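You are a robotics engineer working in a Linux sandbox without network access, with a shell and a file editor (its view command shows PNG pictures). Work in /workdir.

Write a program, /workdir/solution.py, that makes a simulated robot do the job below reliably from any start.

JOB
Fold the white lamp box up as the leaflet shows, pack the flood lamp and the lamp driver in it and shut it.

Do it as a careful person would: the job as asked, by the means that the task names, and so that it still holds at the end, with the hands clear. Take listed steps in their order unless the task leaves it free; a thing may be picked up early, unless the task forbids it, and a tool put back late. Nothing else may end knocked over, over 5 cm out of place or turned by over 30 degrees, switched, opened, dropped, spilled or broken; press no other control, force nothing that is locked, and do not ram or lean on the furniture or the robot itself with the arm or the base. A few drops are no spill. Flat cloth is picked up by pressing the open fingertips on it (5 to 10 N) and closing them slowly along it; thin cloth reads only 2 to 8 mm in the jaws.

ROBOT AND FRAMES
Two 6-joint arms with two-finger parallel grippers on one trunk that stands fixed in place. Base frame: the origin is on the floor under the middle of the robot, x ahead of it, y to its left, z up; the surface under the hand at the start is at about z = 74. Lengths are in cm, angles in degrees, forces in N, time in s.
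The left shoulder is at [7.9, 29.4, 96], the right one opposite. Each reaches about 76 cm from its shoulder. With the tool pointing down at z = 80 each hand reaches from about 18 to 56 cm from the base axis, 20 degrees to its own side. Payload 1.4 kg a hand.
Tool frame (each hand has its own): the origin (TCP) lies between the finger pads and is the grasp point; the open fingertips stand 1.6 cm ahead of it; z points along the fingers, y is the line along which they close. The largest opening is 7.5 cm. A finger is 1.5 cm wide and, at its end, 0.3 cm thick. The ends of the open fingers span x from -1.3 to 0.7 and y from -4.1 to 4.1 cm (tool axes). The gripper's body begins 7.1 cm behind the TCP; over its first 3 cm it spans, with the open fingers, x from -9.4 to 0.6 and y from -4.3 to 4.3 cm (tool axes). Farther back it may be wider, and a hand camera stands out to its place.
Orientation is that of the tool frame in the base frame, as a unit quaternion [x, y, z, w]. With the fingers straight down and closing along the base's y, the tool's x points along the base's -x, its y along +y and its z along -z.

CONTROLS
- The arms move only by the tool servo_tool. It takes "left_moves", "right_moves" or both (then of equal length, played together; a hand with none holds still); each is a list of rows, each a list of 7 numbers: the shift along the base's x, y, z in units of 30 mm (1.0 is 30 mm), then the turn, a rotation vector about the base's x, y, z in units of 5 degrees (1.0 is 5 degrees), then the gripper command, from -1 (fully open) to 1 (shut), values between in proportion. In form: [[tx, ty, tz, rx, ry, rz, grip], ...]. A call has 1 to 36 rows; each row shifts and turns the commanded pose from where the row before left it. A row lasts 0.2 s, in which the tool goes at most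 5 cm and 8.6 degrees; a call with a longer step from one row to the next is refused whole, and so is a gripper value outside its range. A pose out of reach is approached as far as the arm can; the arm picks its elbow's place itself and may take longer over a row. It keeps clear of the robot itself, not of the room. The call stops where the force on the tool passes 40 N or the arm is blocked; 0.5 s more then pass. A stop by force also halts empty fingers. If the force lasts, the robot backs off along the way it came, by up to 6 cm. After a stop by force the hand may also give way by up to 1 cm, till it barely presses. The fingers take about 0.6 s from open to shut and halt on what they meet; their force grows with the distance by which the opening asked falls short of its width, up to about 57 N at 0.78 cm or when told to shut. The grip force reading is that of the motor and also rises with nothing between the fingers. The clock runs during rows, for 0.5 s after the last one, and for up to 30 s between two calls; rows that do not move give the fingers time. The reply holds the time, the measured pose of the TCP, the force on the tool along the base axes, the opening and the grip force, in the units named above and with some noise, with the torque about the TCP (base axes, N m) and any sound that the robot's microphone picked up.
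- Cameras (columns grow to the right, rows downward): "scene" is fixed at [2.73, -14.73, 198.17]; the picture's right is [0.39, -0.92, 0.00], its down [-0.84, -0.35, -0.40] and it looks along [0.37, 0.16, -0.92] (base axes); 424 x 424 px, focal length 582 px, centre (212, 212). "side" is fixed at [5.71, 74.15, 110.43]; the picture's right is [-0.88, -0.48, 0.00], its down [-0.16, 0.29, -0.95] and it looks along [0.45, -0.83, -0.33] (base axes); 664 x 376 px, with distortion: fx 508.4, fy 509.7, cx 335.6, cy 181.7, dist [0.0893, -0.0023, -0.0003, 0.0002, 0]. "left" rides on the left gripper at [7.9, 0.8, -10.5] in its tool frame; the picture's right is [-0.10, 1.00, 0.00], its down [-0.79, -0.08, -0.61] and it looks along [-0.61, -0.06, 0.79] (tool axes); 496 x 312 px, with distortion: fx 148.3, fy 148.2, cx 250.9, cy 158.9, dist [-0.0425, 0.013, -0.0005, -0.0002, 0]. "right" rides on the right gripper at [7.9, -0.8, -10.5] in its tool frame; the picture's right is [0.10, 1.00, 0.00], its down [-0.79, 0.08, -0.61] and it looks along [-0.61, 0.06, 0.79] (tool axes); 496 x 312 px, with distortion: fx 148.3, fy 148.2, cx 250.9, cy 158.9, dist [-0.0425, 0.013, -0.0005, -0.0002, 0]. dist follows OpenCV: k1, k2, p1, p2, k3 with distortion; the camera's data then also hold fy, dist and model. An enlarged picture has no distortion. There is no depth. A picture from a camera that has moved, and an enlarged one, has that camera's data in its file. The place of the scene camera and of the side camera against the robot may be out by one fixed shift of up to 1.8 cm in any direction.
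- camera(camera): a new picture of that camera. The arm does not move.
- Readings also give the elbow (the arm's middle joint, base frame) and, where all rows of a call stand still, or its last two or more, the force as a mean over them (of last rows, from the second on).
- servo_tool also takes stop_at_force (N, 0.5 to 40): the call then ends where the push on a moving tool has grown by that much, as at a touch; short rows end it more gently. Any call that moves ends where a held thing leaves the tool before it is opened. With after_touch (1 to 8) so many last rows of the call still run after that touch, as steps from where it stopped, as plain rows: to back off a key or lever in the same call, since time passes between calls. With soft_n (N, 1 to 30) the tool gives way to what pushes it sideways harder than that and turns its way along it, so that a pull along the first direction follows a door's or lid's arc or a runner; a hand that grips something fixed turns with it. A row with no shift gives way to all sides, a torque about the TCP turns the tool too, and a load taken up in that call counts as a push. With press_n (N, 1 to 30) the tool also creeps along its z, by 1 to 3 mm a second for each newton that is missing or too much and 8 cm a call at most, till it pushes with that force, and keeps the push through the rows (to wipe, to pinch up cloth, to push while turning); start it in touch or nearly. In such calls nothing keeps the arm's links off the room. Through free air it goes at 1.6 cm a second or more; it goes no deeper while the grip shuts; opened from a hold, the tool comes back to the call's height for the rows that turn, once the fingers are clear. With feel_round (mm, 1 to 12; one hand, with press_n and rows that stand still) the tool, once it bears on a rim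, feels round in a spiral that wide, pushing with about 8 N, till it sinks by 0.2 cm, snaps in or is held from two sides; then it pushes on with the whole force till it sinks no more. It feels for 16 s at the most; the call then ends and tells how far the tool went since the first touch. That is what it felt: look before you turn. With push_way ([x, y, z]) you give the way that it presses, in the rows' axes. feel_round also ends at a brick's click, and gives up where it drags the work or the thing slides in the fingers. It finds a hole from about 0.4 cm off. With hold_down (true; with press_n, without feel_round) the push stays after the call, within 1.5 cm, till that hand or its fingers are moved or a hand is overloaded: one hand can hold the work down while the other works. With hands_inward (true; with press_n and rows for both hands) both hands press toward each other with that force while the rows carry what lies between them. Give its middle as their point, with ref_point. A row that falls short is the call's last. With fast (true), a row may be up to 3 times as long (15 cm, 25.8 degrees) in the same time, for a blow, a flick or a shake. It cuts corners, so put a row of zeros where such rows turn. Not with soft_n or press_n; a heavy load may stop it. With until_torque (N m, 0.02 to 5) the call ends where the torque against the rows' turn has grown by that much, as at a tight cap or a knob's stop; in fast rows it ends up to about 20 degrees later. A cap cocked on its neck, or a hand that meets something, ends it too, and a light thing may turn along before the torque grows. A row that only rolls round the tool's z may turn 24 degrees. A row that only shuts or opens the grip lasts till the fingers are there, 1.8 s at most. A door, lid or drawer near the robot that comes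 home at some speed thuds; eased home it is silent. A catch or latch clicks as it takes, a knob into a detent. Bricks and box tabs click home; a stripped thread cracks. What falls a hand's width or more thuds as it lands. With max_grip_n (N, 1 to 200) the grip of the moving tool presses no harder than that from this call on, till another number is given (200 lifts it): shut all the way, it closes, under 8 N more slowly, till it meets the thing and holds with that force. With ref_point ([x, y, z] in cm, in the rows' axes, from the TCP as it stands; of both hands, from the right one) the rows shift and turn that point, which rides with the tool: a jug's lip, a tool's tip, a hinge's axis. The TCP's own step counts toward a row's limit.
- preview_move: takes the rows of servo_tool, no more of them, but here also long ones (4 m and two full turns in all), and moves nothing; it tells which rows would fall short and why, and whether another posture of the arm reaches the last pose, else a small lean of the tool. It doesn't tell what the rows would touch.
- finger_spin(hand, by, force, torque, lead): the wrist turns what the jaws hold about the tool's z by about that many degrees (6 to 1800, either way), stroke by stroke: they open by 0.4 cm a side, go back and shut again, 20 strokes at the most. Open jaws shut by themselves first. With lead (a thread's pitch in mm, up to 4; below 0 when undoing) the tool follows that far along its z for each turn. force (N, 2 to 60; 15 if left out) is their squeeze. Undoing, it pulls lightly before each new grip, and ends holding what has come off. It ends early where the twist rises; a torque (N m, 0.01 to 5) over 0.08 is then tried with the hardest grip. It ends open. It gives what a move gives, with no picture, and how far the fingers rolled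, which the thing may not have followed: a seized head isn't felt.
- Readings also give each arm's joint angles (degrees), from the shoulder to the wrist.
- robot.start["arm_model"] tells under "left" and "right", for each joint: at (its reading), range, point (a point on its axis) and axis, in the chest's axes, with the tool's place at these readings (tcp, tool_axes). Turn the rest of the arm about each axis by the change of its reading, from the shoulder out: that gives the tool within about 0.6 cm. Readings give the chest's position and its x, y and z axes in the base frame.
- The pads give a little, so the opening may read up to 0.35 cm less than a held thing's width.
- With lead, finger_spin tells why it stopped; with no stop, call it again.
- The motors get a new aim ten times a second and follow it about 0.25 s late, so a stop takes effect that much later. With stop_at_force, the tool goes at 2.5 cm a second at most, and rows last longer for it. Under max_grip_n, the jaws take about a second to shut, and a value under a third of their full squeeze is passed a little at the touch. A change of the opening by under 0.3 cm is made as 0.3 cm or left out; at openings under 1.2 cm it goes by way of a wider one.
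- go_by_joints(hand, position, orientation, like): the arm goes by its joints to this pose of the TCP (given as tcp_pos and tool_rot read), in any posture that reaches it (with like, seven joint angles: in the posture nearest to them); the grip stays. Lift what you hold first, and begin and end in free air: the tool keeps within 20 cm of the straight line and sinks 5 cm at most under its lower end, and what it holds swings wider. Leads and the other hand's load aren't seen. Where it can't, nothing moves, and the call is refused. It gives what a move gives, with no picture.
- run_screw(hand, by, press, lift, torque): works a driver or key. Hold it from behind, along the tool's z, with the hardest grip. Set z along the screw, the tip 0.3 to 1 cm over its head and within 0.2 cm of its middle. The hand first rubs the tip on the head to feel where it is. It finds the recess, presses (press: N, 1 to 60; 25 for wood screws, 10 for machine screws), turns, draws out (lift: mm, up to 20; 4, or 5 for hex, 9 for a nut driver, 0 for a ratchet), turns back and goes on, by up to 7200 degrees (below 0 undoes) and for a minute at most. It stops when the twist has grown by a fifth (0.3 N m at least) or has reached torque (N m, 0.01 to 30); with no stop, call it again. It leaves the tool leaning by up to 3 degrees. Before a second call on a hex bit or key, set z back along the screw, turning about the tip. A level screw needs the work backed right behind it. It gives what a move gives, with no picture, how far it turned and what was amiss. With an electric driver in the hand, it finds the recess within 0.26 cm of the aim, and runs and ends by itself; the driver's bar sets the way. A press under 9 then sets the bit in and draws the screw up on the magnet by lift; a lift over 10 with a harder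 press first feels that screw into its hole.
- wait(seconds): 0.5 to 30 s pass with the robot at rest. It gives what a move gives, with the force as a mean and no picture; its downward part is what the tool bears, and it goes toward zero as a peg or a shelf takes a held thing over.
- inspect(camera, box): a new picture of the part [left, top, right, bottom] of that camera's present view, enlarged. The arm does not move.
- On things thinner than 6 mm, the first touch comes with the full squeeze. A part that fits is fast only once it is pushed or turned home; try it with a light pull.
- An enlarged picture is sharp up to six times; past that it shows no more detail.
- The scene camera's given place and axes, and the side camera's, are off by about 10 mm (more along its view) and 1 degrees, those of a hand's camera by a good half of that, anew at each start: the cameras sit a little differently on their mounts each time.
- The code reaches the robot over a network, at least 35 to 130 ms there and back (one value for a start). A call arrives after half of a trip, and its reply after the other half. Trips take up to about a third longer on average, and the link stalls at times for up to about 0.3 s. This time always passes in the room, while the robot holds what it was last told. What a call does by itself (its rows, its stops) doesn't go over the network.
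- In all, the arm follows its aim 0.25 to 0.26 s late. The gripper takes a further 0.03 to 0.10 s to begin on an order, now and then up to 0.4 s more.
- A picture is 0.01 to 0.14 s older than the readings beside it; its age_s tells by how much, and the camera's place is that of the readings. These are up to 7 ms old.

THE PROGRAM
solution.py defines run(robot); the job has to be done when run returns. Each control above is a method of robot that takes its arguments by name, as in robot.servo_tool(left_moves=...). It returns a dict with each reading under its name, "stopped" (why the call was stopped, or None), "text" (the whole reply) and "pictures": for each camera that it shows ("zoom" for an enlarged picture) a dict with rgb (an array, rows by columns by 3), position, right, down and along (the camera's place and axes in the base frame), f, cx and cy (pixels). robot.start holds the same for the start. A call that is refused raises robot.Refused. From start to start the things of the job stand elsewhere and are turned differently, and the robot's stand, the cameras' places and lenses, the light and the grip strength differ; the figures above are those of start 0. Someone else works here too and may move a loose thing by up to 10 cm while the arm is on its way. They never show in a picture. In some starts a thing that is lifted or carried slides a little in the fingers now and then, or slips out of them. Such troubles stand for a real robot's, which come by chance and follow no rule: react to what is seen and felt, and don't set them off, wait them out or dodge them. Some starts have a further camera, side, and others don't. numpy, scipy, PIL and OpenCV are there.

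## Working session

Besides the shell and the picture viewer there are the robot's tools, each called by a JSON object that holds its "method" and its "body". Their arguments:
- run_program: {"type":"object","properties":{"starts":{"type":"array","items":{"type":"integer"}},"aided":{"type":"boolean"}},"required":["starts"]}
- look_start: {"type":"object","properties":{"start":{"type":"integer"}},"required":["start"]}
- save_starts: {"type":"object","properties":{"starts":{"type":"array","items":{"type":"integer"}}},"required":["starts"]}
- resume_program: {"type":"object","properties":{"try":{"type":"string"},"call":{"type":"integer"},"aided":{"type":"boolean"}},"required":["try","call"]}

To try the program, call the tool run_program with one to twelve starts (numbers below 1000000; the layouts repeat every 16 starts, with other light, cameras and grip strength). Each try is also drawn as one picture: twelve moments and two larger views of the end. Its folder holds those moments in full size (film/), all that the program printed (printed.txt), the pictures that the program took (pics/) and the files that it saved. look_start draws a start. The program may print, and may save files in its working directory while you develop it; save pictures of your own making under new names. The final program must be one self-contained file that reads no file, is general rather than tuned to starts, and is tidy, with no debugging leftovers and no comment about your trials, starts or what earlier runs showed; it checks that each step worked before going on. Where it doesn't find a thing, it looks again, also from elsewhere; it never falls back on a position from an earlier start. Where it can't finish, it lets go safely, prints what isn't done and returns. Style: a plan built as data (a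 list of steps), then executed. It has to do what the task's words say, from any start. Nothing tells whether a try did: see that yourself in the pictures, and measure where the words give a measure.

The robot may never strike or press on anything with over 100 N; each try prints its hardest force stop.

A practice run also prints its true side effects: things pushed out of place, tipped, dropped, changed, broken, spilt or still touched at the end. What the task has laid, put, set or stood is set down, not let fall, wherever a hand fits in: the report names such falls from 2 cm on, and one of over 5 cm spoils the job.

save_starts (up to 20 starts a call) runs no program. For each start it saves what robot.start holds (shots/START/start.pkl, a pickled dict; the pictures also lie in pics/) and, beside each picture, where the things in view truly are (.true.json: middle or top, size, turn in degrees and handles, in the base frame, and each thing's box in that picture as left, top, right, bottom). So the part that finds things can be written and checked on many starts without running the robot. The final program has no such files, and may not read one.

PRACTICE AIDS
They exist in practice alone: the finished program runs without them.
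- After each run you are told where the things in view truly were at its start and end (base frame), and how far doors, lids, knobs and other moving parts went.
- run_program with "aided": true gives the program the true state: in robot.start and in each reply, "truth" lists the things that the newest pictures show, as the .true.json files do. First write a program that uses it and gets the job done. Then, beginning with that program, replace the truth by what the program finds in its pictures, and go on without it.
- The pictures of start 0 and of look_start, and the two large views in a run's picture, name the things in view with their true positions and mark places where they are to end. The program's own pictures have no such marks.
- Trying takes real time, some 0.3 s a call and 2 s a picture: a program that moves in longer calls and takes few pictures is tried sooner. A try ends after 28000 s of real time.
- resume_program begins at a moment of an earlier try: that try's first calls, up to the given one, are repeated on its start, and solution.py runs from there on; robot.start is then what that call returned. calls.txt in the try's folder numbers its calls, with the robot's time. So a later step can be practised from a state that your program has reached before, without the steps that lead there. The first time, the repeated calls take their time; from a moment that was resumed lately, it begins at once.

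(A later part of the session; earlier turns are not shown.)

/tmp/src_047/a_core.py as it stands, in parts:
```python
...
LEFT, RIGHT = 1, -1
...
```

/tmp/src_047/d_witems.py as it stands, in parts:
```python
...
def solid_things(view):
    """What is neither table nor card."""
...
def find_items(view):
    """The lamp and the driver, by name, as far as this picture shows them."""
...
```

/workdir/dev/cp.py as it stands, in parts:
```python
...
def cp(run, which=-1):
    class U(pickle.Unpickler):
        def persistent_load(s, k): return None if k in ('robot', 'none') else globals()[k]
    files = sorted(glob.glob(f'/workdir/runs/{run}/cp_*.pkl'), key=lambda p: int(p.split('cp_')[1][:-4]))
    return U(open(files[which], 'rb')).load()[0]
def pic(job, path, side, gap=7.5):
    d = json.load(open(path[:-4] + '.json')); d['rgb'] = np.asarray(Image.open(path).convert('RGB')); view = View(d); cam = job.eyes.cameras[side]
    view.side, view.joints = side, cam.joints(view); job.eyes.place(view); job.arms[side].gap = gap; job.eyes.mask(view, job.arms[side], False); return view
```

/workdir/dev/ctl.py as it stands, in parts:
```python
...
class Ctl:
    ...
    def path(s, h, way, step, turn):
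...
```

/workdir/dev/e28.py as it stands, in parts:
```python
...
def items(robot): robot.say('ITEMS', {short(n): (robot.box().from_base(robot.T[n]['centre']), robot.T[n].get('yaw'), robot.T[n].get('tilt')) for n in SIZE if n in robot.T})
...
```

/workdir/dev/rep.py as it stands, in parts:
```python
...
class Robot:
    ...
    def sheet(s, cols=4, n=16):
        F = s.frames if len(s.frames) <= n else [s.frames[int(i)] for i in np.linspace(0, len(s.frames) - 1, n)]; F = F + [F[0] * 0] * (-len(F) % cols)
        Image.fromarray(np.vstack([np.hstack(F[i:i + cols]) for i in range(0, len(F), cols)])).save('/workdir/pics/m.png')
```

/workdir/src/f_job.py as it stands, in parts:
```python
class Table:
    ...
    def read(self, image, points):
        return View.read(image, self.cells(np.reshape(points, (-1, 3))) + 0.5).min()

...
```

```bash
cd /workdir && cat src/g_fold.py src/h_shut.py
```

```text
FINGER_HALF = 0.3


def between(first, last, spacing=15):
    return np.linspace(first, last, int(abs(last - first) / spacing) + 2)


def outside(angle, radius):
    """Where a fingertip touches the outside of a panel folded by this angle: across from its crease, and above."""
    return radius * cos(angle) + FINGER_HALF * sin(angle), radius * sin(angle) - FINGER_HALF * cos(angle)


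def pin(job, side, way_in, other, turned=0):
    """A fingertip keeps the floor pressed on the table."""
    x, y, _, *posture = way_in[-1]
    job.steady(side, way_in, [(x, y, CARD, *posture, 0, (0, 0, -force)) for force in (0, 15)], other, turned=turned)


def flick(job, side, frame, x, edge, radius, ahead=0):
    """A fingertip pushes against a flat panel's cut edge and carries it up by friction."""
    def pose(y, z, push=0, press=0):
        return x, y, z, 0, np.interp(z, (2, 4.5), (0, ahead)), np.interp(z, (3, 5), (-5, 5)), 0, (0, -push, -press)
    y = edge + FINGER_HALF
    job.go({side: [pose(y + 1, 2), pose(y + 1, 1)]}, frame)
    job.touch_down({side: frame.pose(side, *pose(y + 1, 0))})
    job.go({side: [pose(y + 1, 0, 0, 5), pose(y, 0, 10, 5)]}, frame, step=0.45)
    z = frame.from_base(job.arms[side].pose().tip)[2]
    way = [pose(y, z, 10, press) for press in (3.5, 2, 0.5, -1)]
    way += [pose(y + radius * (cos(angle) - 1), z + radius * sin(angle), push) for angle, push in ((10, 10), (20, 10), (30, 10), (45, 9), (62, 5))]
    job.go({side: way + [pose(y - 0.85 * radius, 0.8 * radius, 1)]}, frame, step=2)
    job.go({side: [pose(y - 0.5 * radius, 0.95 * radius), (x, y + 2, 5, 0, ahead / 2, 30)]}, frame)


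def hoist(job, side, frame, x, ahead, crease, edge, angle):
    """Pinches the raised end of a row of panels, swings the row up about its first crease, drawn taut, and lets it back."""
    def pose(at, pull, gap=0.0, beyond=0.0):
        radius = edge - crease - 1.8 + beyond
        return (x, crease + radius * cos(at), radius * sin(at), 0, ahead * min(at / 50, 1), np.interp(at, (10, 100), (45, 0)), gap,
                (0, pull * cos(at), pull * sin(at)))
    job.go({side: [(x, edge + 0.6, 5.1, 0, 0, 45, 4), (x, edge - 2.2, 2.3, 0, 0, 45, 4)]}, frame, step=2)
    job.go({side: [(x, edge - 2.2, 2.3, 0, 0, 45, gap) for gap in (3, 2, 1, 0, 0, 0)]}, frame, max_grip_n=200)
    job.go({side: [pose(at, 5) for at in between(20, angle, 10)] + [pose(angle, 5)] + [pose(at, 3) for at in between(angle, 55, 20)]}, frame, step=2.5)
    job.go({side: [pose(55, 0, 3)] * 3 + [pose(55, 0, 3, 4)]}, frame)


def crosswise(job):
    """The side on which the lid lies, and a frame with the left hand's +y or the right hand's -y toward its end of the blank."""
    side = LEFT if wrap(job.box.yaw) > 0 else RIGHT
    return side, job.box.moved(0, 0, -90 * side)


def wall_arc(x, first, last, force, leans):
    """A fingertip on the outside of the front or back wall takes it from one angle to another."""
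    way = []
    for angle in between(first, last):
        across, z = outside(angle, 4.2)
        slant = np.interp(angle, (0, 90, 120), (150, 60, 30))
        way.append((x, HALF_WIDTH + across, z, 0, 0, np.interp(angle, (40, 90, 130), leans), 0, (0, -force * sin(slant), -force * cos(slant))))
    return way


def pin_for_back(job):
    side = crosswise(job)[0]
    pin(job, -side, [(0, 8, 9, 0, 0, 25), (0, -1.5, 7, 0, 0, 32), (0, -1.5, 1, 0, 0, 32)], (0, 29, 9), -90 * side)


def flick_tuck(job):
    pin_for_back(job)
    flick(job, *crosswise(job), 0, 26.95, 5.6)
    job.see({'tuck': 36})


def lift_back(job):
    pin_for_back(job)
    hoist(job, *crosswise(job), 0, -20, HALF_WIDTH, 26.85, 106)
    job.see({'back': 43, 'tuck': 8})


def pin_for_front(job):
    side = crosswise(job)[0]
    way_in = [(0, 20, 23, 0, -15, 40), (0, 8, 22, 0, -20, 30), (0, 3, 13, 0, -10, 20), (0.5, 1.5, 6, 0, 0, 20), (0.5, 1.5, 1, 0, 0, 20)]
    pin(job, side, way_in, (2.5, 15, 9), -90 * side)


def flick_front(job):
    pin_for_front(job)
    side, frame = crosswise(job)
    flick(job, -side, frame, 2.5, 11.3, HEIGHT)
    job.see({'front': 35})


def fold_front_and_back(job):
    """Each wall is taken far beyond upright; lying on the floor, it serves to hold the box while the other is folded."""
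    pin_for_front(job)
    lid_side, frame = crosswise(job)
    side = -lid_side
    leans = (50, 35, 45)
    job.go({side: [(0, 13, 3, 0, 0, 45)] + wall_arc(0, 12, 90, 1, leans) + wall_arc(0, 100, 145, 4, leans)}, frame, step=2)
    across, z = outside(152, 4.2)
    job.go({side: [(0, HALF_WIDTH + across, z, 0, 0, out, 0, (0, 0, -force)) for out, force in ((45, 8), (58, 14))]}, frame, step=0.6)
    job.let_go()
    job.go({lid_side: [(0, 27, 14, 0, 0, 45), (0, 23, 5, 0, 0, 55), (0, 13, 3, 0, 0, 55)]}, frame)
    leans = (55, 42, 30)
    job.go({lid_side: wall_arc(0, 40, 90, 1, leans) + wall_arc(0, 100, 138, 4, leans)}, frame, step=1.5)
    job.go({side: [(0, HALF_WIDTH + across, z, 0, 0, 58)] + wall_arc(0, 140, 70, 0, (65, 65, 62)) + [(0, 14, 4, 0, 0, 60), (0, 22, 10, 0, 0, 30)]}, frame, step=2)
    job.go({lid_side: [(0, HALF_WIDTH + across, z, 0, 0, 30, 0, (0, -1, -force)) for force in (6, 15)]}, frame, step=0.6)
    job.arms.call('wait', seconds=10)
    job.go({lid_side: wall_arc(0, 150, 70, 0, leans) + [(0, 15, 5, 0, 0, 45), (0, 22, 12, 0, 0, 10)]}, frame, step=1.5)
    job.see({'front': 82, 'back': 88, **{name: -14 for name in CREASES if 'ear' in name}})


WORK_PLACE = Frame(40, 0, 0)


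def square(job):
    x, y, _ = WORK_PLACE.from_base(job.box.origin)
    return abs(wrap(job.box.yaw)) < 7 and (-3.5 if len(job.locked) == 2 else -2) < x < 1.5 and abs(y) < 3.5


def square_box(job):
    """The hand on the lid's side takes the front wall, and brings the box to the work place with the lid away from the robot.

    The hand goes a little beyond, as the box trails it.
    """
    job.let_go()
    side, start, goal = crosswise(job)[0], job.box, WORK_PLACE
    spin, wall = wrap(start.yaw), -HALF_WIDTH - 0.2 - 2 * cos(job.angles['front'])

    def pose(box, z, gap):
        return box.pose(side, wall, 2.8, z, -90, 0, 22, gap)
    over_lid = [(-4, 20, 25, 0, -25, 15), (-5, -2, 25, 0, -25, 0, 6)]
    way_in = over_lid if abs(spin) > 45 else [start.pose(side, -7, 16, 14, -45, -10, 22, 6)]
    job.go({side: way_in + [pose(start, 13, 6), pose(start, 8, 6)], -side: [job.stand_by(-side)]}, Frame(start.x, start.y))
    job.go({side: [pose(start, 4, gap) for gap in (6, 4, 2, 1, 0, 0)]}, step=1.5, max_grip_n=200)
    shift = goal.origin - start.origin
    shift, spin_by = shift * (1 + 0.7 / max(np.linalg.norm(shift), 1)), -spin - np.clip(0.25 * spin, -3.5, 3.5)
    route = [Frame(*(start.origin + shift * share ** 2)[:2], spin + spin_by * share) for share in np.linspace(0, 1, 10)]
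    job.go({side: [pose(box, 4, 0) for box in route] + [pose(route[-1], z, gap) for z, gap in ((4, 0), (4, 2), (4, 4), (4, 4), (9, 4))]}, step=2, swing=5)
    job.go({side: [(-6, 16, 13, -30, -10, 15)]}, goal)
    job.box = goal
    job.see()


EAR_POSTURES = {'back': ((25, 7, 47), (20, -12, 55), (25, -44, 40), (22, -48, 33)),
                'front': ((66, -20, 33), (65, -12, 32), (64, -5, 31), (62, 5, 30))}
EAR_OVERFOLD = {'back': 158, 'front': 148}
WALL_SIGN = {'back': 1, 'front': -1}
BY_FRONT_WALL, CLEAR_OF_WALLS = (-2.2, 3.4, 0, -22, 17), (-0.5, 3.9, -85, -14, 26)
BESIDE_BOX = (-3, 21.5, 14, 0, -25, 20)


def pin_floor(job, side, hold):
    """Comes down between the walls, along the fingers."""
    x, y, yaw, ahead, out = hold
    way_in = [(x + back * sin(ahead), y + across * sin(out) - 0.3 * (z > 1), z, yaw, ahead, out) for z, back, across in ((13, 5, 4), (5, 2, 0), (1, 0, 0))]
    pin(job, side, [BESIDE_BOX] + way_in, BESIDE_BOX)


def fold_ear(job, side, wall):
    """A fingertip takes an ear far round its upright crease, and lets it spring back."""
    pin_floor(job, -side, BY_FRONT_WALL)
    name, sign = f'{NAME[side]} {wall} ear', WALL_SIGN[wall]

    def pose(angle, force=0.0, beyond=0.0, off=0.0):
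        radius = np.interp(angle, (90, 150), (2.45, 3.2)) + beyond
        angles = {**job.angles, f'left {wall} ear': angle, wall: np.interp(angle, (90, 150), (job.angles[wall], min(job.angles[wall], 62)))}
        tip = on_panel(angles, f'left {wall} ear', (sign * (HALF_WIDTH + 1.8), EAR_HINGE + radius, -0.35 - off))
        low = max(1.9 - tip[2], 0) * (angle < 90)
        tip += vec(sign * cos(angles[wall]) / sin(angles[wall]), 0, 1) * low
        posture = [np.interp(angle, (0, 45, 90, 150), values) for values in zip(*EAR_POSTURES[wall])]
        return (*tip, *posture, 0, (-sign * force * cos(angle), -force * sin(angle), 0))
    start = min(job.angles[name], 90)
    entry = pose(start, 0, 4.5, 1.5)
    job.go({side: [(entry[0], max(entry[1], 16), 8, entry[3], min(entry[4], -3), entry[5]), entry, pose(start, off=1.2)]})
    last = EAR_OVERFOLD[wall]
    job.go({side: [pose(angle, np.interp(angle, (0, 150), (1, 2.5))) for angle in between(start, last)] + [pose(last, 2.5)] * 14}, step=1.2)
    job.go({side: [pose(angle) for angle in between(last - 8, 70, 20)] + [(pose(70)[0], 15, 6, *pose(70)[3:])]}, step=2)
    job.see({name: 90})


def right_front(job, side):
    """Pushes the front wall upright, from outside, near its end."""
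    pin_floor(job, -side, CLEAR_OF_WALLS)
    posture = (66, -25, 40)

    def pose(angle, y, force=0.0):
        across, z = outside(angle, 3.6)
        return -HALF_WIDTH - across - 0.3, y, z, *posture, 0, (force, 0, 0)
    start = job.angles['front'] - 22
    job.go({side: [(-9, 20, 10, *posture), pose(start, 13), pose(start, 6.8)]})
    job.go({side: [pose(angle, 6.8, 1.5) for angle in between(start, 95)] + [pose(95, 6.8, 1.5)] * 3}, step=1)
    job.go({side: [pose(60, 6.8), pose(60, 13), (-7, 20, 12, 30, -25, 30)]}, step=2.5)
    job.see({'front': 89})


def right_back(job, side):
    """Pushes the back wall upright, from outside, reaching in under the lid's wing."""
    pin_floor(job, -side, CLEAR_OF_WALLS)

    def pose(angle, y, force=0.0):
        across, z = outside(angle, 3.6)
        return HALF_WIDTH + across + 0.3, y, z + (y - 7) * 0.3, 0, 4, 67, 0, (-force, 0, 0)
    start = job.angles['back'] - 22
    job.go({side: [(3, 21, 11, 0, -15, 45), pose(start, 16), pose(start, 12), pose(start, 7)]})
    job.go({side: [pose(angle, 7, 1.5) for angle in between(start, 104)] + [pose(104, 7, 1.5)] * 8}, step=1)
    job.go({side: [pose(66, 7), pose(66, 12), pose(66, 16), (3, 22, 10, 0, -10, 40)]}, step=2.5)
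    job.see({'back': 91})


def jaws(job, side, stages, lean=26):
    """Poses of a hand that closes across a side wall. A stage: the upper fingertip's y and z, opening, outward lean and push."""
    def pose(y, z, gap, out, push=0, press=0):
        place = job.box.pose(side, -1.7, y + gap / 2 * cos(out), z - gap / 2 * sin(out), gap=gap, push=(0, -push, -press))
        return place._replace(axes=job.box.axes @ turn(-side * out) @ turn(y=-lean) @ DOWN)
    return {side: [pose(*stage) for stage in stages]}


def side_angles(side, **angles):
    return {f'{NAME[side]} {part}': angle for part, angle in angles.items()}


def flick_side(job, side):
    """Lifts the inner wall's end off the table."""
    pin_floor(job, -side, CLEAR_OF_WALLS)
    flick(job, side, job.box, -2.5, 21.3, 6, -20)
    job.see(side_angles(side, inner=32))


def lift_side(job, side):
    pin_floor(job, -side, CLEAR_OF_WALLS)
    hoist(job, side, job.box, -2, -24, HALF_LENGTH, 21.3, 92)
    job.see(side_angles(side, outer=43, inner=16))


def iron(job, side, way_in, push, press):
    """The shut fingers, lying across the upright side wall, press its narrow top flat."""
    pressing = (6.6, 6.1, 0, 65, push, press)
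    lean = next((lean for lean in (26, 23, 20, 17) if job.arms[side].allows(jaws(job, side, [pressing], lean)[side][0])), 14)
    for stages, step in way_in + [([(6.6, 6.4, 0, 65, push / 3, 3), pressing], 0.5)]:
        job.go(jaws(job, side, stages, lean), step=step)
    job.arms.call('wait', seconds=4)
    job.go(jaws(job, side, ((6.6, 6.1, 0, 65, 1, 2), (7.6, 7.6, 0, 65), (11, 9, 0, 65)), lean), step=1.5)


def crease_top(job, side):
    """Takes the row of side panels upright by the inner wall, and creases the top."""
    pin_floor(job, -side, CLEAR_OF_WALLS)
    arc = [(HALF_LENGTH + radius * cos(angle), radius * sin(angle), 0, 65) for angle, radius in ((45, 8.1), (60, 8.2), (75, 8.3), (90, 8.5))]
    iron(job, side, [([(22, 10, 0, 45), (20, 5.5, 0, 60), (15.5, 4.3, 0, 64)], 3.5), (arc + [(6.9, 8.2, 0, 65), (6.6, 7, 0, 65)], 1.2)], 6, 21)
    job.see(side_angles(side, outer=49, top=52, inner=40))


def note_lock(job, side):
    if job.arms.clicks:
        job.locked.add(side)
        job.angles.update({name: 90.0 for name in ('front', 'back', f'{NAME[side]} front ear', f'{NAME[side]} back ear')})
    job.see(side_angles(side, outer=90, top=90, inner=90))


def roll_side(job, side):
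    """The lower fingertip backs the outer wall while the upper one rolls the inner wall down over the ears.

    The fingers then pinch the rolled wall and push it down till its tab clicks into the floor's slot.
    """
    pin_floor(job, -side, CLEAR_OF_WALLS)
    job.arms.clicks = 0
    job.go(jaws(job, side, ((12, 9.5, 6, 62), (9, 8.4, 6, 62), (6.2, 7.4, 5.6, 60))), step=1.5, max_grip_n=200)
    job.go(jaws(job, side, ((4.9, 7.4, 5.7, 47), (4.9, 6.5, 5, 42), (5, 5.3, 4.3, 34), (5.3, 4.2, 3.6, 22), (5.8, 3.3, 2.9, 12),
                            (6.4, 2.8, 2.3, 4), (7.2, 2.8, 1.5, 0))), step=0.6, swing=4)
    job.go(jaws(job, side, [(8, 3, 0.7, 0)] * 3))
    job.go(jaws(job, side, [(8.35, 3, 0, 0)] * 4), max_grip_n=15)
    for force in (16, 21, 26):
        if not job.arms.clicks:
            job.go(jaws(job, side, [(8.35, 3, 0, 0, 0, force)] * 2), step=0.4)
    job.arms.call('wait', seconds=2)
    job.go(jaws(job, side, [(8.35, 2.6, 0, 0, 0, 8), (6.85, 2.6, 3, 0, 0, 3), (6.85, 2.6, 3, 0), (6.85, 2.8, 3, 0)]), step=1.5, max_grip_n=200)
    job.go({side: [(-4.5, 8.35, 9, 0, -26, 0, 3), BESIDE_BOX]}, step=2)
    note_lock(job, side)


def press_home(job, side):
    """Presses on the top of a wall that is rolled but has not clicked."""
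    pin_floor(job, -side, CLEAR_OF_WALLS)
    job.arms.clicks = 0
    for force in (21, 28, 34):
        if not job.arms.clicks:
            iron(job, side, [([(12, 10, 0, 65), (6.6, 8, 0, 65)], 2)], 1, force)
    job.go({side: [BESIDE_BOX]})
    note_lock(job, side)
LID_X, LID_HINGE = HALF_WIDTH, HEIGHT + 0.1
BESIDE_LID = (2, 21, 15, -80, 0, 55)
WING_OVERFOLD, TUCK_OVERFOLD = 165, 125


def across_lid(stages):
    """Poses of a hand that reaches in from the side and closes across the upright lid.

    A stage: how far the front and the rear pad are before the lid, the fingertips' y and z, and their push toward the middle.
    """
    def pose(front, rear, y, z, push=0):
        return LID_X - (front + rear) / 2, y, z, -90, 0, 75, front - rear, (0, -push, 0)
    return [pose(*stage) for stage in stages]


def hold_lid(job, side):
    """Pinches the lid across its flat wing."""
    job.steady(side, [BESIDE_LID] + across_lid([(2, -2, 16, 12), (2, -2, 6.2, 10)]), across_lid([(0, 0, 6.2, 10)] * 5), BESIDE_LID,
               across_lid([(1.5, -1.5, 6.2, 10)] * 3 + [(1.5, -1.5, 15.5, 11)]) + [BESIDE_LID])


def hold_front(job, side):
    """Pinches the front wall."""
    def pose(z, gap):
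        return -HALF_WIDTH, 4 + (z - 4.5) * 0.5, z, -90, 0, 32, gap
    beside = (-5, 19, 15, -75, 0, 40, 3.5)
    job.steady(side, [beside, pose(9, 3.5), pose(4.5, 3.5)], [pose(4.5, 0)] * 5, BESIDE_LID, [pose(4.5, 3)] * 3 + [pose(10, 3), beside])


def fold_wing(job, side):
    """The front fingertip sweeps a wing round till it nearly lies on the lid, which the rear finger backs."""
    def stage(angle, push=0):
        radius = np.interp(angle, (135, 165), (3.4, 3.0))
        front = radius * sin(angle) + np.interp(angle, (0, 90, 180), (-0.6, 0, 0.2))
        rear = min(front, np.interp(angle, (135, 160), (-1.3, -0.2)))
        return front, rear, WING_HINGE + radius * cos(angle) + np.interp(angle, (0, 90, 180), (0, 0.45, 0)), 9.8, push * (angle > 80)
    other_flat = job.angles[f'{NAME[-side]} wing'] < 15
    (hold_lid if other_flat else hold_front)(job, -side)
    job.go({side: [BESIDE_LID] + across_lid([(-2.5, -2.5, 15.5, 10.5)])}, step=2.5, max_grip_n=200)
    job.go({side: across_lid([(-2.5, -2.5, 11.2, 9.8)])}, step=1)
    job.go({side: across_lid([stage(angle, 2) for angle in between(0, WING_OVERFOLD)] + [stage(WING_OVERFOLD, 2)] * 8)}, step=0.8)
    job.go({side: across_lid([stage(angle) for angle in between(WING_OVERFOLD, 70)] + [(3.2, -1.2, 16, 12)]) + [BESIDE_LID]}, step=1.5)
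    job.go({side: [BESIDE_BOX]})
    job.see({f'{NAME[side]} wing': 86})


def way_of(angle):
    """The direction of a panel that is turned this far from upright toward the front."""
    return vec(-sin(angle), 0, cos(angle))


def on_lid(lid, y, posture, force=0.0, radius=7.5, off=0.0):
    """A fingertip on the outside of the lid."""
    normal = way_of(lid - 90)
    return (*(vec(LID_X, y, LID_HINGE) + radius * way_of(lid) + (0.45 + off) * normal), *posture, 0, -force * normal)


def on_tuck(lid, tuck, y, posture, force=0.0, radius=4.0, off=0.0):
    """A fingertip on the outside of the tuck flap."""
    normal = way_of(lid + tuck - 90)
    tip = vec(LID_X, y, LID_HINGE) + LID_DEPTH * way_of(lid) + radius * way_of(lid + tuck) + (0.45 + off) * normal
    return (*tip, *posture, 0, -force * normal)


def lid_angle(job):
    return job.angles['lid'] + job.angles['back'] - 90


def fold_tuck(job):
    """A fingertip sweeps the tuck flap forward and down."""
    (hold_lid if job.angles['right wing'] < 15 else hold_front)(job, RIGHT)
    lid, start, posture = lid_angle(job), job.angles['tuck'], (0, -5, 55)
    job.go({LEFT: [(6, 18, 20, *posture), on_tuck(lid, start, 9, posture, off=2), on_tuck(lid, start, 2, posture, off=1.5)]})
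    way = [on_tuck(lid, angle, 2, posture, 2) for angle in between(start, TUCK_OVERFOLD)]
    job.go({LEFT: way + way[-1:] * 3}, step=1.0)
    job.go({LEFT: [on_tuck(lid, angle, 2, posture) for angle in between(TUCK_OVERFOLD, 50)] + [(0, 17, 22, *posture)]}, step=2)
    job.see({'tuck': 65})


def shut_lid(job):
    """The left fingertip steers the tuck flap in behind the front wall; the right one follows the lid and presses it down.

    The two stay in one line, so that they do not turn the box.
    """
    job.let_go()
    job.see()
    lid, tuck = lid_angle(job), job.angles['tuck']
    steering, pressing = (-70, -25, 35), (0, 0, 50)
    steer, follow = partial(on_tuck, y=SHUT_Y, posture=steering, radius=3.7), partial(on_lid, y=-SHUT_Y, posture=pressing)
    lids = between(np.clip(lid + 15, 18, 58), 60, 8)
    job.go({LEFT: [(-2, 16, 22, *steering), steer(lid, tuck, off=1.5)], RIGHT: [(7, 17, 17, *pressing), follow(lid, off=2)]})
    job.go({LEFT: [steer(lid + share * 4, tuck + share * (90 - tuck), force=share) for share in (0, 0.5, 1)]
            + [steer(min(lid + 8, 58), 105, force=1.3), steer(lids[0] - 3, 116, force=1.3)]}, step=0.6)
    job.go({RIGHT: [follow(lids[0] - 8)]}, step=1.0)
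    job.go({LEFT: [steer(angle, 116, force=1.3) for angle in lids], RIGHT: [follow(angle, force=1.2) for angle in (*lids, 66, 72)]}, step=0.7)
    job.go({LEFT: [(x, SHUT_Y, z, *steering) for x, z in ((-5, 8), (-8, 9))]}, step=0.8)
    job.go({LEFT: [(-6, 18, 14, *steering)]})
    job.go({RIGHT: [follow(angle, force=force) for angle, force in ((82, 2), (90, 3), (92, 6))]}, step=0.6)
    job.arms.call('wait', seconds=4)
    job.go({RIGHT: [follow(90), follow(90, off=3), (-2, 18, 14, *pressing)]}, step=1.5)
    job.go({side: [job.stand_by(side)] for side in NAME})
    job.see({'lid': 91, 'tuck': 88})


SHUT_Y = -1
```

```bash
cd /workdir && cat dev/e32.py dev/tools.py dev/cp.py dev/build.py dev/lg.py; cat /tmp/c1.py
```

```text
import traceback
_see, _agrees = Job.see, Fit.agrees
def agrees(fit):
    ok = _agrees(fit); QUAL.append(f'{fit.quality[0]:.3f}/{fit.quality[1]:.2f}' + ('' if ok else '!'))
    for p in fit.pictures: keep(p.view, NAME[p.view.side] + str(len(QUAL)), JOB)
    return ok
Fit.agrees = agrees
def logged_see(job, *a, **k):
    r = job.robot; QUAL.clear(); true = r.box()
    if true and not hasattr(job, 'gauge'): job.gauge = Frame(*job.box.to_base(true.from_base(BASE.origin))[:2], job.box.yaw - true.yaw)
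    try: _see(job, *a, **k)
    finally:
        true = r.box()
        if true:
            t = job.gauge.moved(true.x, true.y, true.yaw); A = r.angles(); d = {n: job.angles[n] - A[n] for n in A}
            for s in NAME.values():
                if s + ' top' in d and s + ' inner' in d: d[s + ' inner'] += d.pop(s + ' top')
            r.say('SAW', fr(job.box), f'err {job.box.x - t.x:.1f} {job.box.y - t.y:.1f} {wrap(job.box.yaw - t.yaw):.1f}', *[f'{short(n)}{v:+.0f}' for n, v in d.items() if abs(v) > 4.5], *QUAL); r.say('SEE', r.state())
        else: r.say('SAW', fr(job.box), *[f'{short(n)}:{v:.0f}' for n, v in job.angles.items() if abs(v) > 4.5], *QUAL)
Job.see = logged_see; QUAL = []
def drive(robot, job, first=0, last=99):
    global JOB; JOB = job
    plan = make_plan(); titles = [s.title for s in plan]
    def logged(step, k):
        def action(job):
            robot.say('DO', k, step.title); robot.step = k; sabotage(job, k, step); step.action(job)
        return step._replace(action=action, needs=tuple(logged(n, k) for n in step.needs))
    for k, step in list(enumerate(plan))[first:last]:
        try:
            carry_out(job, logged(step, k))
        except Trouble as t:
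            robot.say('FAILED', k, step.title, t, robot.state()); checkpoint(job, 'failed'); return
        except Exception:
            robot.say('CRASH', traceback.format_exc()); return
        if k == 0: robot.say('blank', fr(job.box), 'true', fr(robot.box()), 'edge', job.table.edge, 'goal', fr(job.goal), len(job.eyes.sightings), {short(n): (fr(i.frame), robot.T.get(n, {}).get('centre')) for n, i in job.items.items()})
        if k in (3, 8, 12, 19, 26, 28, 31): checkpoint(job, f'after {k}')
    robot.say('ALL DONE', robot.state())
def sabotage(job, k, step): pass
def run(robot):
    robot = Spy(robot); job = Job(robot); watch(job); drive(robot, job)
import os, pickle, re, time
np.set_printoptions(precision=1, suppress=True, linewidth=220)
START = int(re.findall(r'start(\d+)', os.getcwd())[-1]) if 'start' in os.getcwd() else 0
def short(n): return ''.join(w[0] for w in n.split()) if ' ' in n else n
TRUE = {'front wall': 'front', 'back wall': 'back', 'lid': 'lid', 'tuck flap': 'tuck'}
for _n in NAME.values(): TRUE.update({f'{_n} {a}': f'{_n} {b}' for a, b in (('front ear',) * 2, ('back ear',) * 2, ('lid wing', 'wing'), ('outer wall', 'outer'), ('wall top', 'top'), ('inner wall', 'inner'))})
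class Spy:
    """passes calls on, keeps the truth and a log"""
    def __init__(s, robot):
        s.r, s.start, s.Refused, s.T, s.log, s.n = robot, robot.start, robot.Refused, {}, open('log.txt', 'w'), 0; s.note(robot.start); s.clock = 0
    def note(s, r):
        t = r.get('truth') or []
        for x in (t['things'] if isinstance(t, dict) else t): s.T[x['name']] = x
        s.clock = r.get('clock', getattr(s, 'clock', 0))
    def __getattr__(s, name):
        def call(**k):
            r = getattr(s.r, name)(**k); s.note(r); s.n += 1
            odd = [l for l in r['text'].split('\n') if l and not l.startswith(('left_', 'right_', 'chest', 'clock', 'stops so far', 'truth')) and 'joints allow' not in l]
            if name in ('servo_tool', 'wait') and (odd or r['stopped']): s.say('  TEXT', (' | '.join(odd) or r['stopped'])[:230])
            return r
        return call
    def say(s, *a): print(f'{s.n}:{s.clock:.0f}s', *a, file=s.log, flush=True)
    def box(s):
        b = s.T.get('white lamp box'); return b and Frame(*b['centre'][:2], wrap(b['yaw'] + 90))
    def angles(s): return {v: s.T['white lamp box ' + k]['now'] for k, v in TRUE.items() if 'white lamp box ' + k in s.T}
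    def state(s):
        b = s.box(); return '' if not b else f"box {b.x:.1f} {b.y:.1f} {b.yaw:.0f} t{s.T['white lamp box']['tilt']} " + ' '.join(f'{short(k)}={v:.0f}' for k, v in s.angles().items() if abs(v) > .9)
def tab(robot, name='right'):
    a = robot.angles(); o, t, i = (a[f'{name} {k}'] for k in ('outer', 'top', 'inner')); d = lambda a: vec(cos(a), sin(a))
    p = vec(8.584, .1) + 6.183 * d(o) + .492 * d(o + t) + 6.237 * d(o + t + i); robot.say(f'   tab {p[0]:.2f} {p[1]:.2f}', o, t, i)
def fr(f): return 'None' if f is None else f'({f.x:.1f},{f.y:.1f},{f.yaw:.1f})'
def watch(job):
    """log every move"""
    move = job.arms.move
    def logged(ways, **k):
        ok = move(ways, **k); F = job.box or BASE
        with open('joints.pkl', 'ab') as f:
            for s in ways: a = job.arms[s]; pickle.dump((job.robot.n, s, a.wanted, a.lead, a.joints, a.aim.push, a.force, ok, a.gap), f)
        job.robot.say(' ', *[f"{NAME[s][0]}{F.from_base(job.arms[s].pose().tip)}e{job.arms[s].pose().tip - job.arms[s].aim.tip}F{job.arms[s].force.round().astype(int)}" for s in ways], job.robot.state()); return ok
    job.arms.move = logged
def keep(view, tag, job):
    d = {k: v for k, v in vars(view).items() if k in ('place', 'axes', 'focal', 'centre', 'lens', 'side', 'joints')}
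    pickle.dump(dict(view=d, rgb=view.rgb.astype(np.uint8), clear=view.clear.astype(np.uint8), truth=dict(job.robot.T), box=job.box and (job.box.x, job.box.y, job.box.yaw), angles=dict(getattr(job, 'angles', {})), step=getattr(job.robot, 'step', 0) if 'step' in vars(job.robot) else -1, arms={s: (a.joints, a.errors, a.gap) for s, a in job.arms.items()}, gauge=(job.gauge.x, job.gauge.y, job.gauge.yaw) if hasattr(job, 'gauge') else None), open(f'v_{job.robot.n:03d}_{tag}.pkl', 'wb'))
def prepare(robot):
    robot = Spy(robot); job = Job(robot); watch(job); job.survey(); say = robot.say
    say('blank', fr(job.box), 'true', fr(robot.box()), 'edge', job.table.edge, len(job.eyes.sightings), {short(n): (fr(i.frame), robot.T.get(n, {}).get('centre')) for n, i in job.items.items()})
    goal = job.blank_goal(); say('goal', fr(goal)); job.park(goal); say('parked', [robot.T.get(n, {}).get('centre') for n in SIZE])
    job.place_blank(goal); say('blank', fr(job.box), 'true', fr(robot.box()), len(job.eyes.sightings)); checkpoint(job, 'placed'); return robot, job

class _P(pickle.Pickler):
    def persistent_id(s, o):
        if isinstance(o, Spy): return 'robot'
        if isinstance(o, type) and globals().get(o.__name__) is o and o.__module__ == __name__: return o.__name__
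        if isinstance(o, View) or type(o).__name__ == 'function' and o.__name__ == 'logged': return 'none'
def checkpoint(job, tag=''):
    with open(f'cp_{job.robot.n}.pkl', 'wb') as f:
        reading, job.arms.reading = job.arms.reading, None; _P(f).dump((job, job.robot.n, job.robot.T)); job.arms.reading = reading
    job.robot.say('CP', tag, job.robot.state())
def restore(robot, path):
    robot = Spy(robot)
    class U(pickle.Unpickler):
        def persistent_load(s, k): return robot if k == 'robot' else None if k == 'none' else globals()[k]
    job, robot.n, T = U(open('/workdir/runs/' + path + '.pkl', 'rb')).load(); robot.T = {**T, **robot.T}; vars(job.arms).pop('move', None); watch(job); return robot, job
PICS = False
def true_see(job, *a, **k):
    """stands in for the tracker"""
    r = job.robot
    job.box, job.angles = r.box() or job.box, {**getattr(job, 'angles', {}), **r.angles()}
    if PICS:
        for side in NAME: keep(job.eyes.look(side), NAME[side], job)
    r.say('SEE', r.state())
Job.true_see = true_see
def snap(job, tag='', cam='scene', size=130):
    v = View(job.robot.start['pictures'][cam] if cam in job.robot.start['pictures'] else job.robot.camera(camera=cam)['pictures'][cam]); c = v.project(job.box.to_base([0, 0, 4])); h, w = v.light.shape
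    x, y = int(np.clip(c[0] - size, 0, w - 2 * size)), int(np.clip(c[1] - size * .75, 0, h - size * 1.5))
    n = job.robot.n; im = job.robot.r.inspect(camera=cam, box=[x, y, x + 2 * size, y + int(size * 1.5)])['pictures']['zoom']['rgb']; job.robot.n += 1
    cv2.imwrite(f's_{n:03d}_{tag}.png', np.asarray(im)[..., ::-1])
class slow:
    """with slow(job): every pose is a call of its own"""
    def __init__(s, job, cam=None, size=130): s.job, s.cam, s.size = job, cam, size
    def __enter__(s):
        s.move = move = s.job.arms.move
        def each(ways, **k):
            for n in range(max(map(len, ways.values()))):
                ok = move({side: [w[min(n, len(w) - 1)]] for side, w in ways.items()}, **k)
                if s.cam: snap(s.job, '', s.cam, s.size)
            return ok
        s.job.arms.move = each
    def __exit__(s, *a): s.job.arms.move = s.move
exec(open('/workdir/dev/sv.py').read().split("if __name__")[0])
from PIL import Image
def cp(run, which=-1):
    class U(pickle.Unpickler):
        def persistent_load(s, k): return None if k in ('robot', 'none') else globals()[k]
    files = sorted(glob.glob(f'/workdir/runs/{run}/cp_*.pkl'), key=lambda p: int(p.split('cp_')[1][:-4]))
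    return U(open(files[which], 'rb')).load()[0]
def pic(job, path, side, gap=7.5):
    d = json.load(open(path[:-4] + '.json')); d['rgb'] = np.asarray(Image.open(path).convert('RGB')); view = View(d); cam = job.eyes.cameras[side]
    view.side, view.joints = side, cam.joints(view); job.eyes.place(view); job.arms[side].gap = gap; job.eyes.mask(view, job.arms[side], False); return view
"""python dev/build.py [experiment] : solution.py = src parts (+ dev tools + experiment)"""
import sys, glob
parts = sorted(glob.glob('/workdir/src/*.py'))
if len(sys.argv) > 1: parts = [p for p in parts if 'zz_' not in p] + ['/workdir/dev/tools.py', f'/workdir/dev/{sys.argv[1]}.py']
open('/workdir/solution.py', 'w').write('\n\n\n'.join(open(p).read().strip('\n') for p in parts) + '\n')
compile(open('/workdir/solution.py').read(), 'solution.py', 'exec')
"""python dev/lg.py RUN [first [last]] : the log, with only the changed parts of the state"""
import sys, re, glob
run = sys.argv[1]; path = (glob.glob(f"/workdir/runs/{run}/log.txt") or glob.glob(f"/workdir/runs/{run}*/log.txt"))[0]; lo = int(sys.argv[2]) if len(sys.argv) > 2 else 0; hi = int(sys.argv[3]) if len(sys.argv) > 3 else 9999; last = {}; lastbox = ''
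for l in open(path):
    m = re.match(r'(\d+):', l); n = int(m[1]) if m else lo
    if ' SEE box' in l or not lo <= n <= hi: continue
    m = re.search(r'box (\S+ \S+ \S+ t\S+) (.*)', l)
    if m:
        now = dict(re.findall(r'(\w+)=(-?\d+)', m[2])); ch = {k: now.get(k, '0') for k in {**last, **now} if abs(int(now.get(k, 0)) - int(last.get(k, 0))) > 1}
        last.update(ch); l = l[:m.start()] + (f'box {m[1]} ' if m[1] != lastbox else '') + ' '.join(f'{k}={v}' for k, v in ch.items()); lastbox = m[1]
    l = re.sub(r'\[\s+', '[', re.sub(r'\s+', ' ', l)); l = re.sub(r'e\[-?0\.[0-4]? ?-?0\.[0-4]? ?-?0\.[0-4]? ?\]', '', l); l = re.sub(r'F\[-?[012] -?[012] -?[012]\]', '', l)
    print(l[:260])
exec(open('/workdir/dev/cp.py').read())
import os
rows=[]
for s in list(range(16))+list(range(1000,1040)):
    st=pickle.load(open(f'shots/{s}/start.pkl','rb')); out=[]
    for side in ('left','right'):
        v=View(st['pictures'][side]); w=np.percentile(v.light,97)
        white=v.light>0.7*w; g=v.green
        tab=g>0.14
        dark=(v.light<0.3*w)&(g<0.14)
        out+=[np.median(g[white]),np.percentile(g[white],90),np.median(g[tab]),np.median(g[dark]),w,np.mean(v.light>250)*100]
    rows.append([s]+out)
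R=np.array(rows); np.set_printoptions(precision=3,suppress=True,linewidth=200)
A=np.vstack([R[:,1:7],R[:,7:]])
print('white med, white p90, table, dark, level, sat%'); print(np.percentile(A,[0,5,25,50,75,95,100],axis=0))
print(R[np.argsort(-R[:,[1,7]].max(axis=1))[:6]]); print(R[np.argsort(R[:,[3,9]].min(axis=1))[:4]]); print(R[11])
import json
for s in (1000,1016,1032,8):
    d=json.load(open(f'shots/{s}/pics/000_scene.true.json')); d=d['things'] if isinstance(d,dict) else d
    print(s,[(x['centre'],x['yaw']) for x in d if x['name'] in ('white lamp box','flood lamp','lamp driver')], pickle.load(open(f'shots/{s}/start.pkl','rb'))['left_tcp_pos'])
```

```bash
cd /workdir && export OMP_NUM_THREADS=1 && cat dev/sv.py | head -60; python /tmp/c1.py; python dev/lg.py 047_start11 | tail -40; ls runs/047_start11/pics | head -80
```

```text
"""data of the tracker: python dev/sv.py RUN first count"""
import glob, json, sys, pickle, time, os
for f in sorted(glob.glob('/workdir/src/*.py')): exec(compile(open(f).read(), f, 'exec'))
np.set_printoptions(precision=1, suppress=True, linewidth=220)
TRUE = {'front wall': 'front', 'back wall': 'back', 'lid': 'lid', 'tuck flap': 'tuck'}
for _n in NAME.values(): TRUE.update({f'{_n} {a}': f'{_n} {b}' for a, b in (('front ear',) * 2, ('back ear',) * 2, ('lid wing', 'wing'), ('outer wall', 'outer'), ('wall top', 'top'), ('inner wall', 'inner'))})
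def short(n): return ''.join(w[0] for w in n.split()) if ' ' in n else n
def load(path):
    d = pickle.load(open(path, 'rb')); v = d['view']
    view = View(dict(rgb=d['rgb'], position=v['place'], right=v['axes'][:, 0], down=v['axes'][:, 1], along=v['axes'][:, 2], f=v['focal'][0], fy=v['focal'][1], cx=v['centre'][0], cy=v['centre'][1], dist=v['lens']))
    view.clear, view.side, view.joints, view.d = np.float32(d['clear']), v['side'], v['joints'], d
    return view
def sees(run):
    files = sorted(glob.glob(f'/workdir/runs/{run}/v_*.pkl')); out, gauge = [], None
    for a, b in zip(files[::2], files[1::2]):
        views = [load(a), load(b)]; d = views[1].d; T = d['truth']; b_ = T['white lamp box']; true = Frame(*b_['centre'][:2], wrap(b_['yaw'] + 90))
        if gauge is None: box = Frame(*d['box']); gauge = Frame(*box.to_base(true.from_base(BASE.origin))[:2], box.yaw - true.yaw)
        angles = {**d['angles'], **{v: T['white lamp box ' + k]['now'] for k, v in TRUE.items() if 'white lamp box ' + k in T}}
        out.append(dict(n=int(os.path.basename(a)[2:5]), step=d['step'], views=views, box=gauge.moved(true.x, true.y, true.yaw), angles=angles, before=Frame(*d['box']), tilt=b_['tilt']))
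    return out
def draw(view, box, angles, colour=(0, 0, 255), image=None, camera=None):
    im = (255 * (view.rgb[..., ::-1] / np.percentile(view.rgb, 99.5)).clip(0, 1) ** .8).astype(np.uint8).copy() if image is None else image
    for name in PANELS:
        p = view.project(box.to_base(on_panel(angles, name, np.vstack([np.c_[PANELS[name][3], np.full(len(PANELS[name][3]), .1)]]))), camera) if 0 else None
        q = view.project(box.to_base(on_panel(angles, name, rim(name, .5)[0])), camera) if len(rim(name, .5)[0]) else []
        for x, y in q:
            if 0 <= x < 496 and 0 <= y < 312: im[int(y), int(x)] = colour
    return im
def sheet(ims, cols=4, scale=1):
    ims = ims + [np.zeros_like(ims[0])] * (-len(ims) % cols)
    cv2.imwrite('/workdir/pics/m.png', cv2.resize(np.vstack([np.hstack(ims[k:k + cols]) for k in range(0, len(ims), cols)]), None, fx=scale, fy=scale, interpolation=cv2.INTER_AREA))
if __name__ == '__main__':
    S = sees(sys.argv[1]); print([(k, s['step']) for k, s in enumerate(S)]); ims = []
    for k in map(int, sys.argv[2:]):
        for v in S[k]['views']:
            im = draw(v, S[k]['box'], S[k]['angles']); cv2.putText(im, f"{k}:step{S[k]['step']} {NAME[v.side]}", (3, 14), 0, .5, (0, 255, 255)); ims.append(im)
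    sheet(ims)
white med, white p90, table, dark, level, sat%
[[ -0.051  -0.037   0.225  -0.042 118.      0.   ]
 [ -0.035  -0.026   0.242  -0.03  136.      0.   ]
 [ -0.022  -0.013   0.258  -0.014 146.      0.   ]
 [ -0.013  -0.006   0.269  -0.004 155.5     0.   ]
 [ -0.007   0.001   0.278   0.003 168.      0.   ]
 [  0.01    0.019   0.295   0.025 185.8     0.   ]
 [  0.024   0.033   0.299   0.04  237.      0.587]]
[[  11.       0.024    0.033    0.29     0.04   158.       0.      -0.014   -0.007    0.269   -0.008  152.       0.   ]
 [  14.       0.016    0.032    0.293    0.034  169.       0.      -0.013   -0.006    0.268   -0.006  163.       0.   ]
 [1003.      -0.015   -0.008    0.244   -0.006  237.       0.587    0.015    0.023    0.296    0.032  160.       0.   ]
 [1018.       0.012    0.02     0.281    0.028  145.       0.      -0.012   -0.005    0.278   -0.001  143.       0.   ]
 [1009.       0.01     0.028    0.295    0.025  164.       0.      -0.014   -0.009    0.256   -0.009  155.       0.   ]
 [1010.       0.01     0.018    0.288    0.024  159.       0.      -0.013   -0.007    0.264   -0.009  170.       0.   ]]
[[1033.      -0.051   -0.036    0.225   -0.037  181.       0.      -0.022   -0.014    0.276   -0.014  144.       0.   ]
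 [  15.      -0.017   -0.011    0.261   -0.007  157.       0.      -0.04    -0.034    0.23    -0.039  192.       0.   ]
 [   6.      -0.034   -0.017    0.242   -0.027  167.       0.      -0.041   -0.037    0.24    -0.041  170.       0.   ]
 [1014.      -0.023   -0.014    0.24    -0.016  161.       0.      -0.018   -0.013    0.258   -0.013  152.       0.   ]]
[ 11.      0.024   0.033   0.29    0.04  158.      0.     -0.014  -0.007   0.269  -0.008 152.      0.   ]
1000 [([33.7, -17.4, 74.1], 57.0), ([47.3, 19.3, 75.2], -116.0), ([44.1, -36.4, 74.9], 110.0)] [30.47, 38.49, 94.85]
1016 [([33.7, -17.4, 74.1], 57.0), ([47.3, 19.3, 75.2], -116.0), ([44.1, -36.4, 74.9], 110.0)] [30.49, 38.54, 94.77]
1032 [([33.7, -17.4, 74.1], 57.0), ([47.3, 19.3, 75.2], -116.0), ([44.1, -36.4, 74.9], 110.0)] [30.38, 38.42, 94.87]
8 [([33.7, -17.4, 74.1], 57.0), ([47.3, 19.3, 75.2], -116.0), ([44.1, -36.4, 74.9], 110.0)] [30.37, 38.44, 94.86]
223:449s l[-7.6 22.9 16.1] r[-6. -25. 15.9] 
225:449s SAW (38.6,0.8,-2.5) err -0.4 0.0 -0.1 0.001/0.77 
226:452s l[0.1 35.2 8.5]e[-0.8 0. -0.5] r[-5.8 -25.4 15.9] 
228:452s DO 27 set the flood lamp aside 
229:453s l[-6.7 22.8 15.8]e[0.9 -0.1 -0.2] r[-5.8 -25.4 15.9] 
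230:454s l[-7.3 15.8 20.4] r[-6. -18.2 20. ] tuck=0
232:454s DO 27 pack the flood lamp 
233:456s l[-7.6 23. 15.9] r[-5.7 -25.4 15.6] 
235:456s SAW (38.7,1.0,-2.9) err -0.3 0.2 -0.6 0.000/0.78 
236:458s l[0. 35.6 8.6]e[-0.8 0.2 -0.4] r[-5.5 -25.6 15.5]e[-0.1 -0.4 -0.5] 
238:458s DO 27 set the flood lamp aside 
239:460s l[-7. 22.4 16. ]e[0.9 -0.3 -0. ] r[-5.5 -25.6 15.5]e[-0.1 -0.4 -0.5] 
240:461s l[-7.3 15.6 20.1] r[-5.9 -18.1 20.1] 
242:461s DO 27 pack the flood lamp 
243:463s l[-7.8 22.5 15.8] r[-5.7 -25.7 15.7] 
245:463s SAW (38.8,0.9,-3.0) err -0.2 0.1 -0.6 0.000/0.78 
246:465s l[-0.1 35.3 8.5]e[-0.8 -0.1 -0.5] r[-5.7 -25.7 15.6] 
248:465s DO 27 set the flood lamp aside 
249:467s l[-7.3 22.5 16.1]e[0.7 -0.3 0.1] r[-5.7 -25.7 15.6] 
250:468s l[-7.6 15.6 20.2] r[-6.4 -18.3 20.2]e[-0.5 -0. 0.2] 
252:468s DO 27 pack the flood lamp 
253:470s l[-7.9 22.6 15.8] r[-5.9 -25.7 15.7]e[-0.5 -0.4 -0.3] 
255:470s SAW (38.6,0.9,-2.5) err -0.4 0.1 -0.1 0.000/0.79 
256:472s l[1. 35.6 8.7] r[-5.9 -25.8 15.7]e[-0.3 -0.5 -0.3] 
258:472s DO 27 set the flood lamp aside 
259:474s l[-6.9 22.5 16. ]e[0.7 -0.3 -0. ] r[-5.9 -25.8 15.7]e[-0.4 -0.6 -0.3] 
260:475s l[-6.9 15.5 20.2] r[-6.2 -18.5 20.1] 
262:475s DO 27 pack the flood lamp 
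263:477s l[-7.6 22.8 15.9] r[-5.8 -25.7 15.8]e[-0.3 -0.5 -0.2] 
265:477s SAW (38.6,1.0,-2.4) err -0.4 0.2 -0.0 0.000/0.80 
266:479s l[0.7 35.5 8.8] r[-5.7 -25.8 15.8]e[-0.2 -0.6 -0.2] 
268:479s DO 27 set the flood lamp aside 
269:481s l[-6.6 22.5 15.8]e[0.9 -0.3 -0.2] r[-5.7 -25.8 15.8]e[-0.2 -0.6 -0.2] 
270:482s l[-7. 15.6 20.2] r[-6. -18.4 20.3] 
272:482s DO 27 pack the flood lamp 
273:483s l[-7.6 22.8 15.8] r[-5.8 -25.4 15.6] 
275:483s SAW (38.6,0.9,-2.4) err -0.4 0.1 -0.0 0.000/0.79 
276:486s l[0.1 35.6 8.5]e[-0.9 0.1 -0.5] r[-5.7 -25.4 15.6] 
278:486s FAILED 27 pack the flood lamp could not pack the flood lamp 
278:486s CP failed 
000_left.json
000_left.png
000_right.json
000_right.png
000_scene.json
000_scene.png
000_side.json
000_side.png
002_left.json
002_left.png
003_right.json
003_right.png
005_left.json
005_left.png
006_right.json
006_right.png
009_left.json
009_left.png
010_right.json
010_right.png
012_left.json
012_left.png
013_right.json
013_right.png
015_left.json
015_left.png
017_right.json
017_right.png
019_right.json
019_right.png
020_zoom.json
020_zoom.png
033_left.json
033_left.png
034_zoom.json
034_zoom.png
053_left.json
053_left.png
054_right.json
054_right.png
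059_left.json
059_left.png
060_right.json
060_right.png
068_left.json
068_left.png
069_right.json
069_right.png
076_left.json
076_left.png
077_right.json
077_right.png
083_left.json
083_left.png
084_right.json
084_right.png
092_left.json
092_left.png
093_right.json
093_right.png
107_left.json
107_left.png
108_right.json
108_right.png
115_left.json
115_left.png
116_right.json
116_right.png
121_left.json
121_left.png
122_right.json
122_right.png
127_left.json
127_left.png
128_right.json
128_right.png
133_left.json
133_left.png
134_right.json
134_right.png
```

```bash
cd /workdir && export OMP_NUM_THREADS=1 && cat > /tmp/c2.py <<'E'
exec(open('/workdir/dev/cp.py').read())
job=cp('047_start11')
ims=[]
for f in ('266_left','267_zoom','256_left','257_zoom'):
    import os
    p=f'runs/047_start11/pics/{f}.png'
    if not os.path.exists(p): print('no',p); continue
    v=pic(job,p,LEFT)
    ims.append((255*(v.rgb[...,::-1]/200).clip(0,1)**.6).astype(np.uint8))
    g=cv2.applyColorMap(np.uint8(np.clip((v.green+0.05)/0.4,0,1)*255),cv2.COLORMAP_JET); ims.append(g)
    ims.append(cv2.cvtColor(solid_things(v)*255,cv2.COLOR_GRAY2BGR))
    print(f,{n:i.misfit for n,i in find_items(v).items()}, np.median(v.green[v.green>0.14]))
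sheet(ims,3)
E
ls runs/047_start11/pics | tail -24 | tr '\n' ' '; python /tmp/c2.py
```

```text
302_left.json 302_left.png 303_right.json 303_right.png 305_left.json 305_left.png 306_right.json 306_right.png 308_left.json 308_left.png 309_zoom.json 309_zoom.png 312_left.json 312_left.png 313_right.json 313_right.png 315_left.json 315_left.png 316_right.json 316_right.png 318_left.json 318_left.png 319_zoom.json 319_zoom.png no runs/047_start11/pics/266_left.png
no runs/047_start11/pics/267_zoom.png
no runs/047_start11/pics/256_left.png
no runs/047_start11/pics/257_zoom.pngTraceback (most recent call last):
  File "/tmp/c2.py", line 13, in <module>
    sheet(ims,3)
    ~~~~~^^^^^^^
  File "<string>", line 30, in sheet
IndexError: list index out of range
```

```bash
cd /workdir && export OMP_NUM_THREADS=1 && sed -i "s/('266_left','267_zoom','256_left','257_zoom')/('308_left','309_zoom','318_left','319_zoom')/" /tmp/c2.py && python /tmp/c2.py
```

```text
308_left {} 0.32746327
309_zoom {} 0.32025242
318_left {} 0.3249251
319_zoom {} 0.3163168
```

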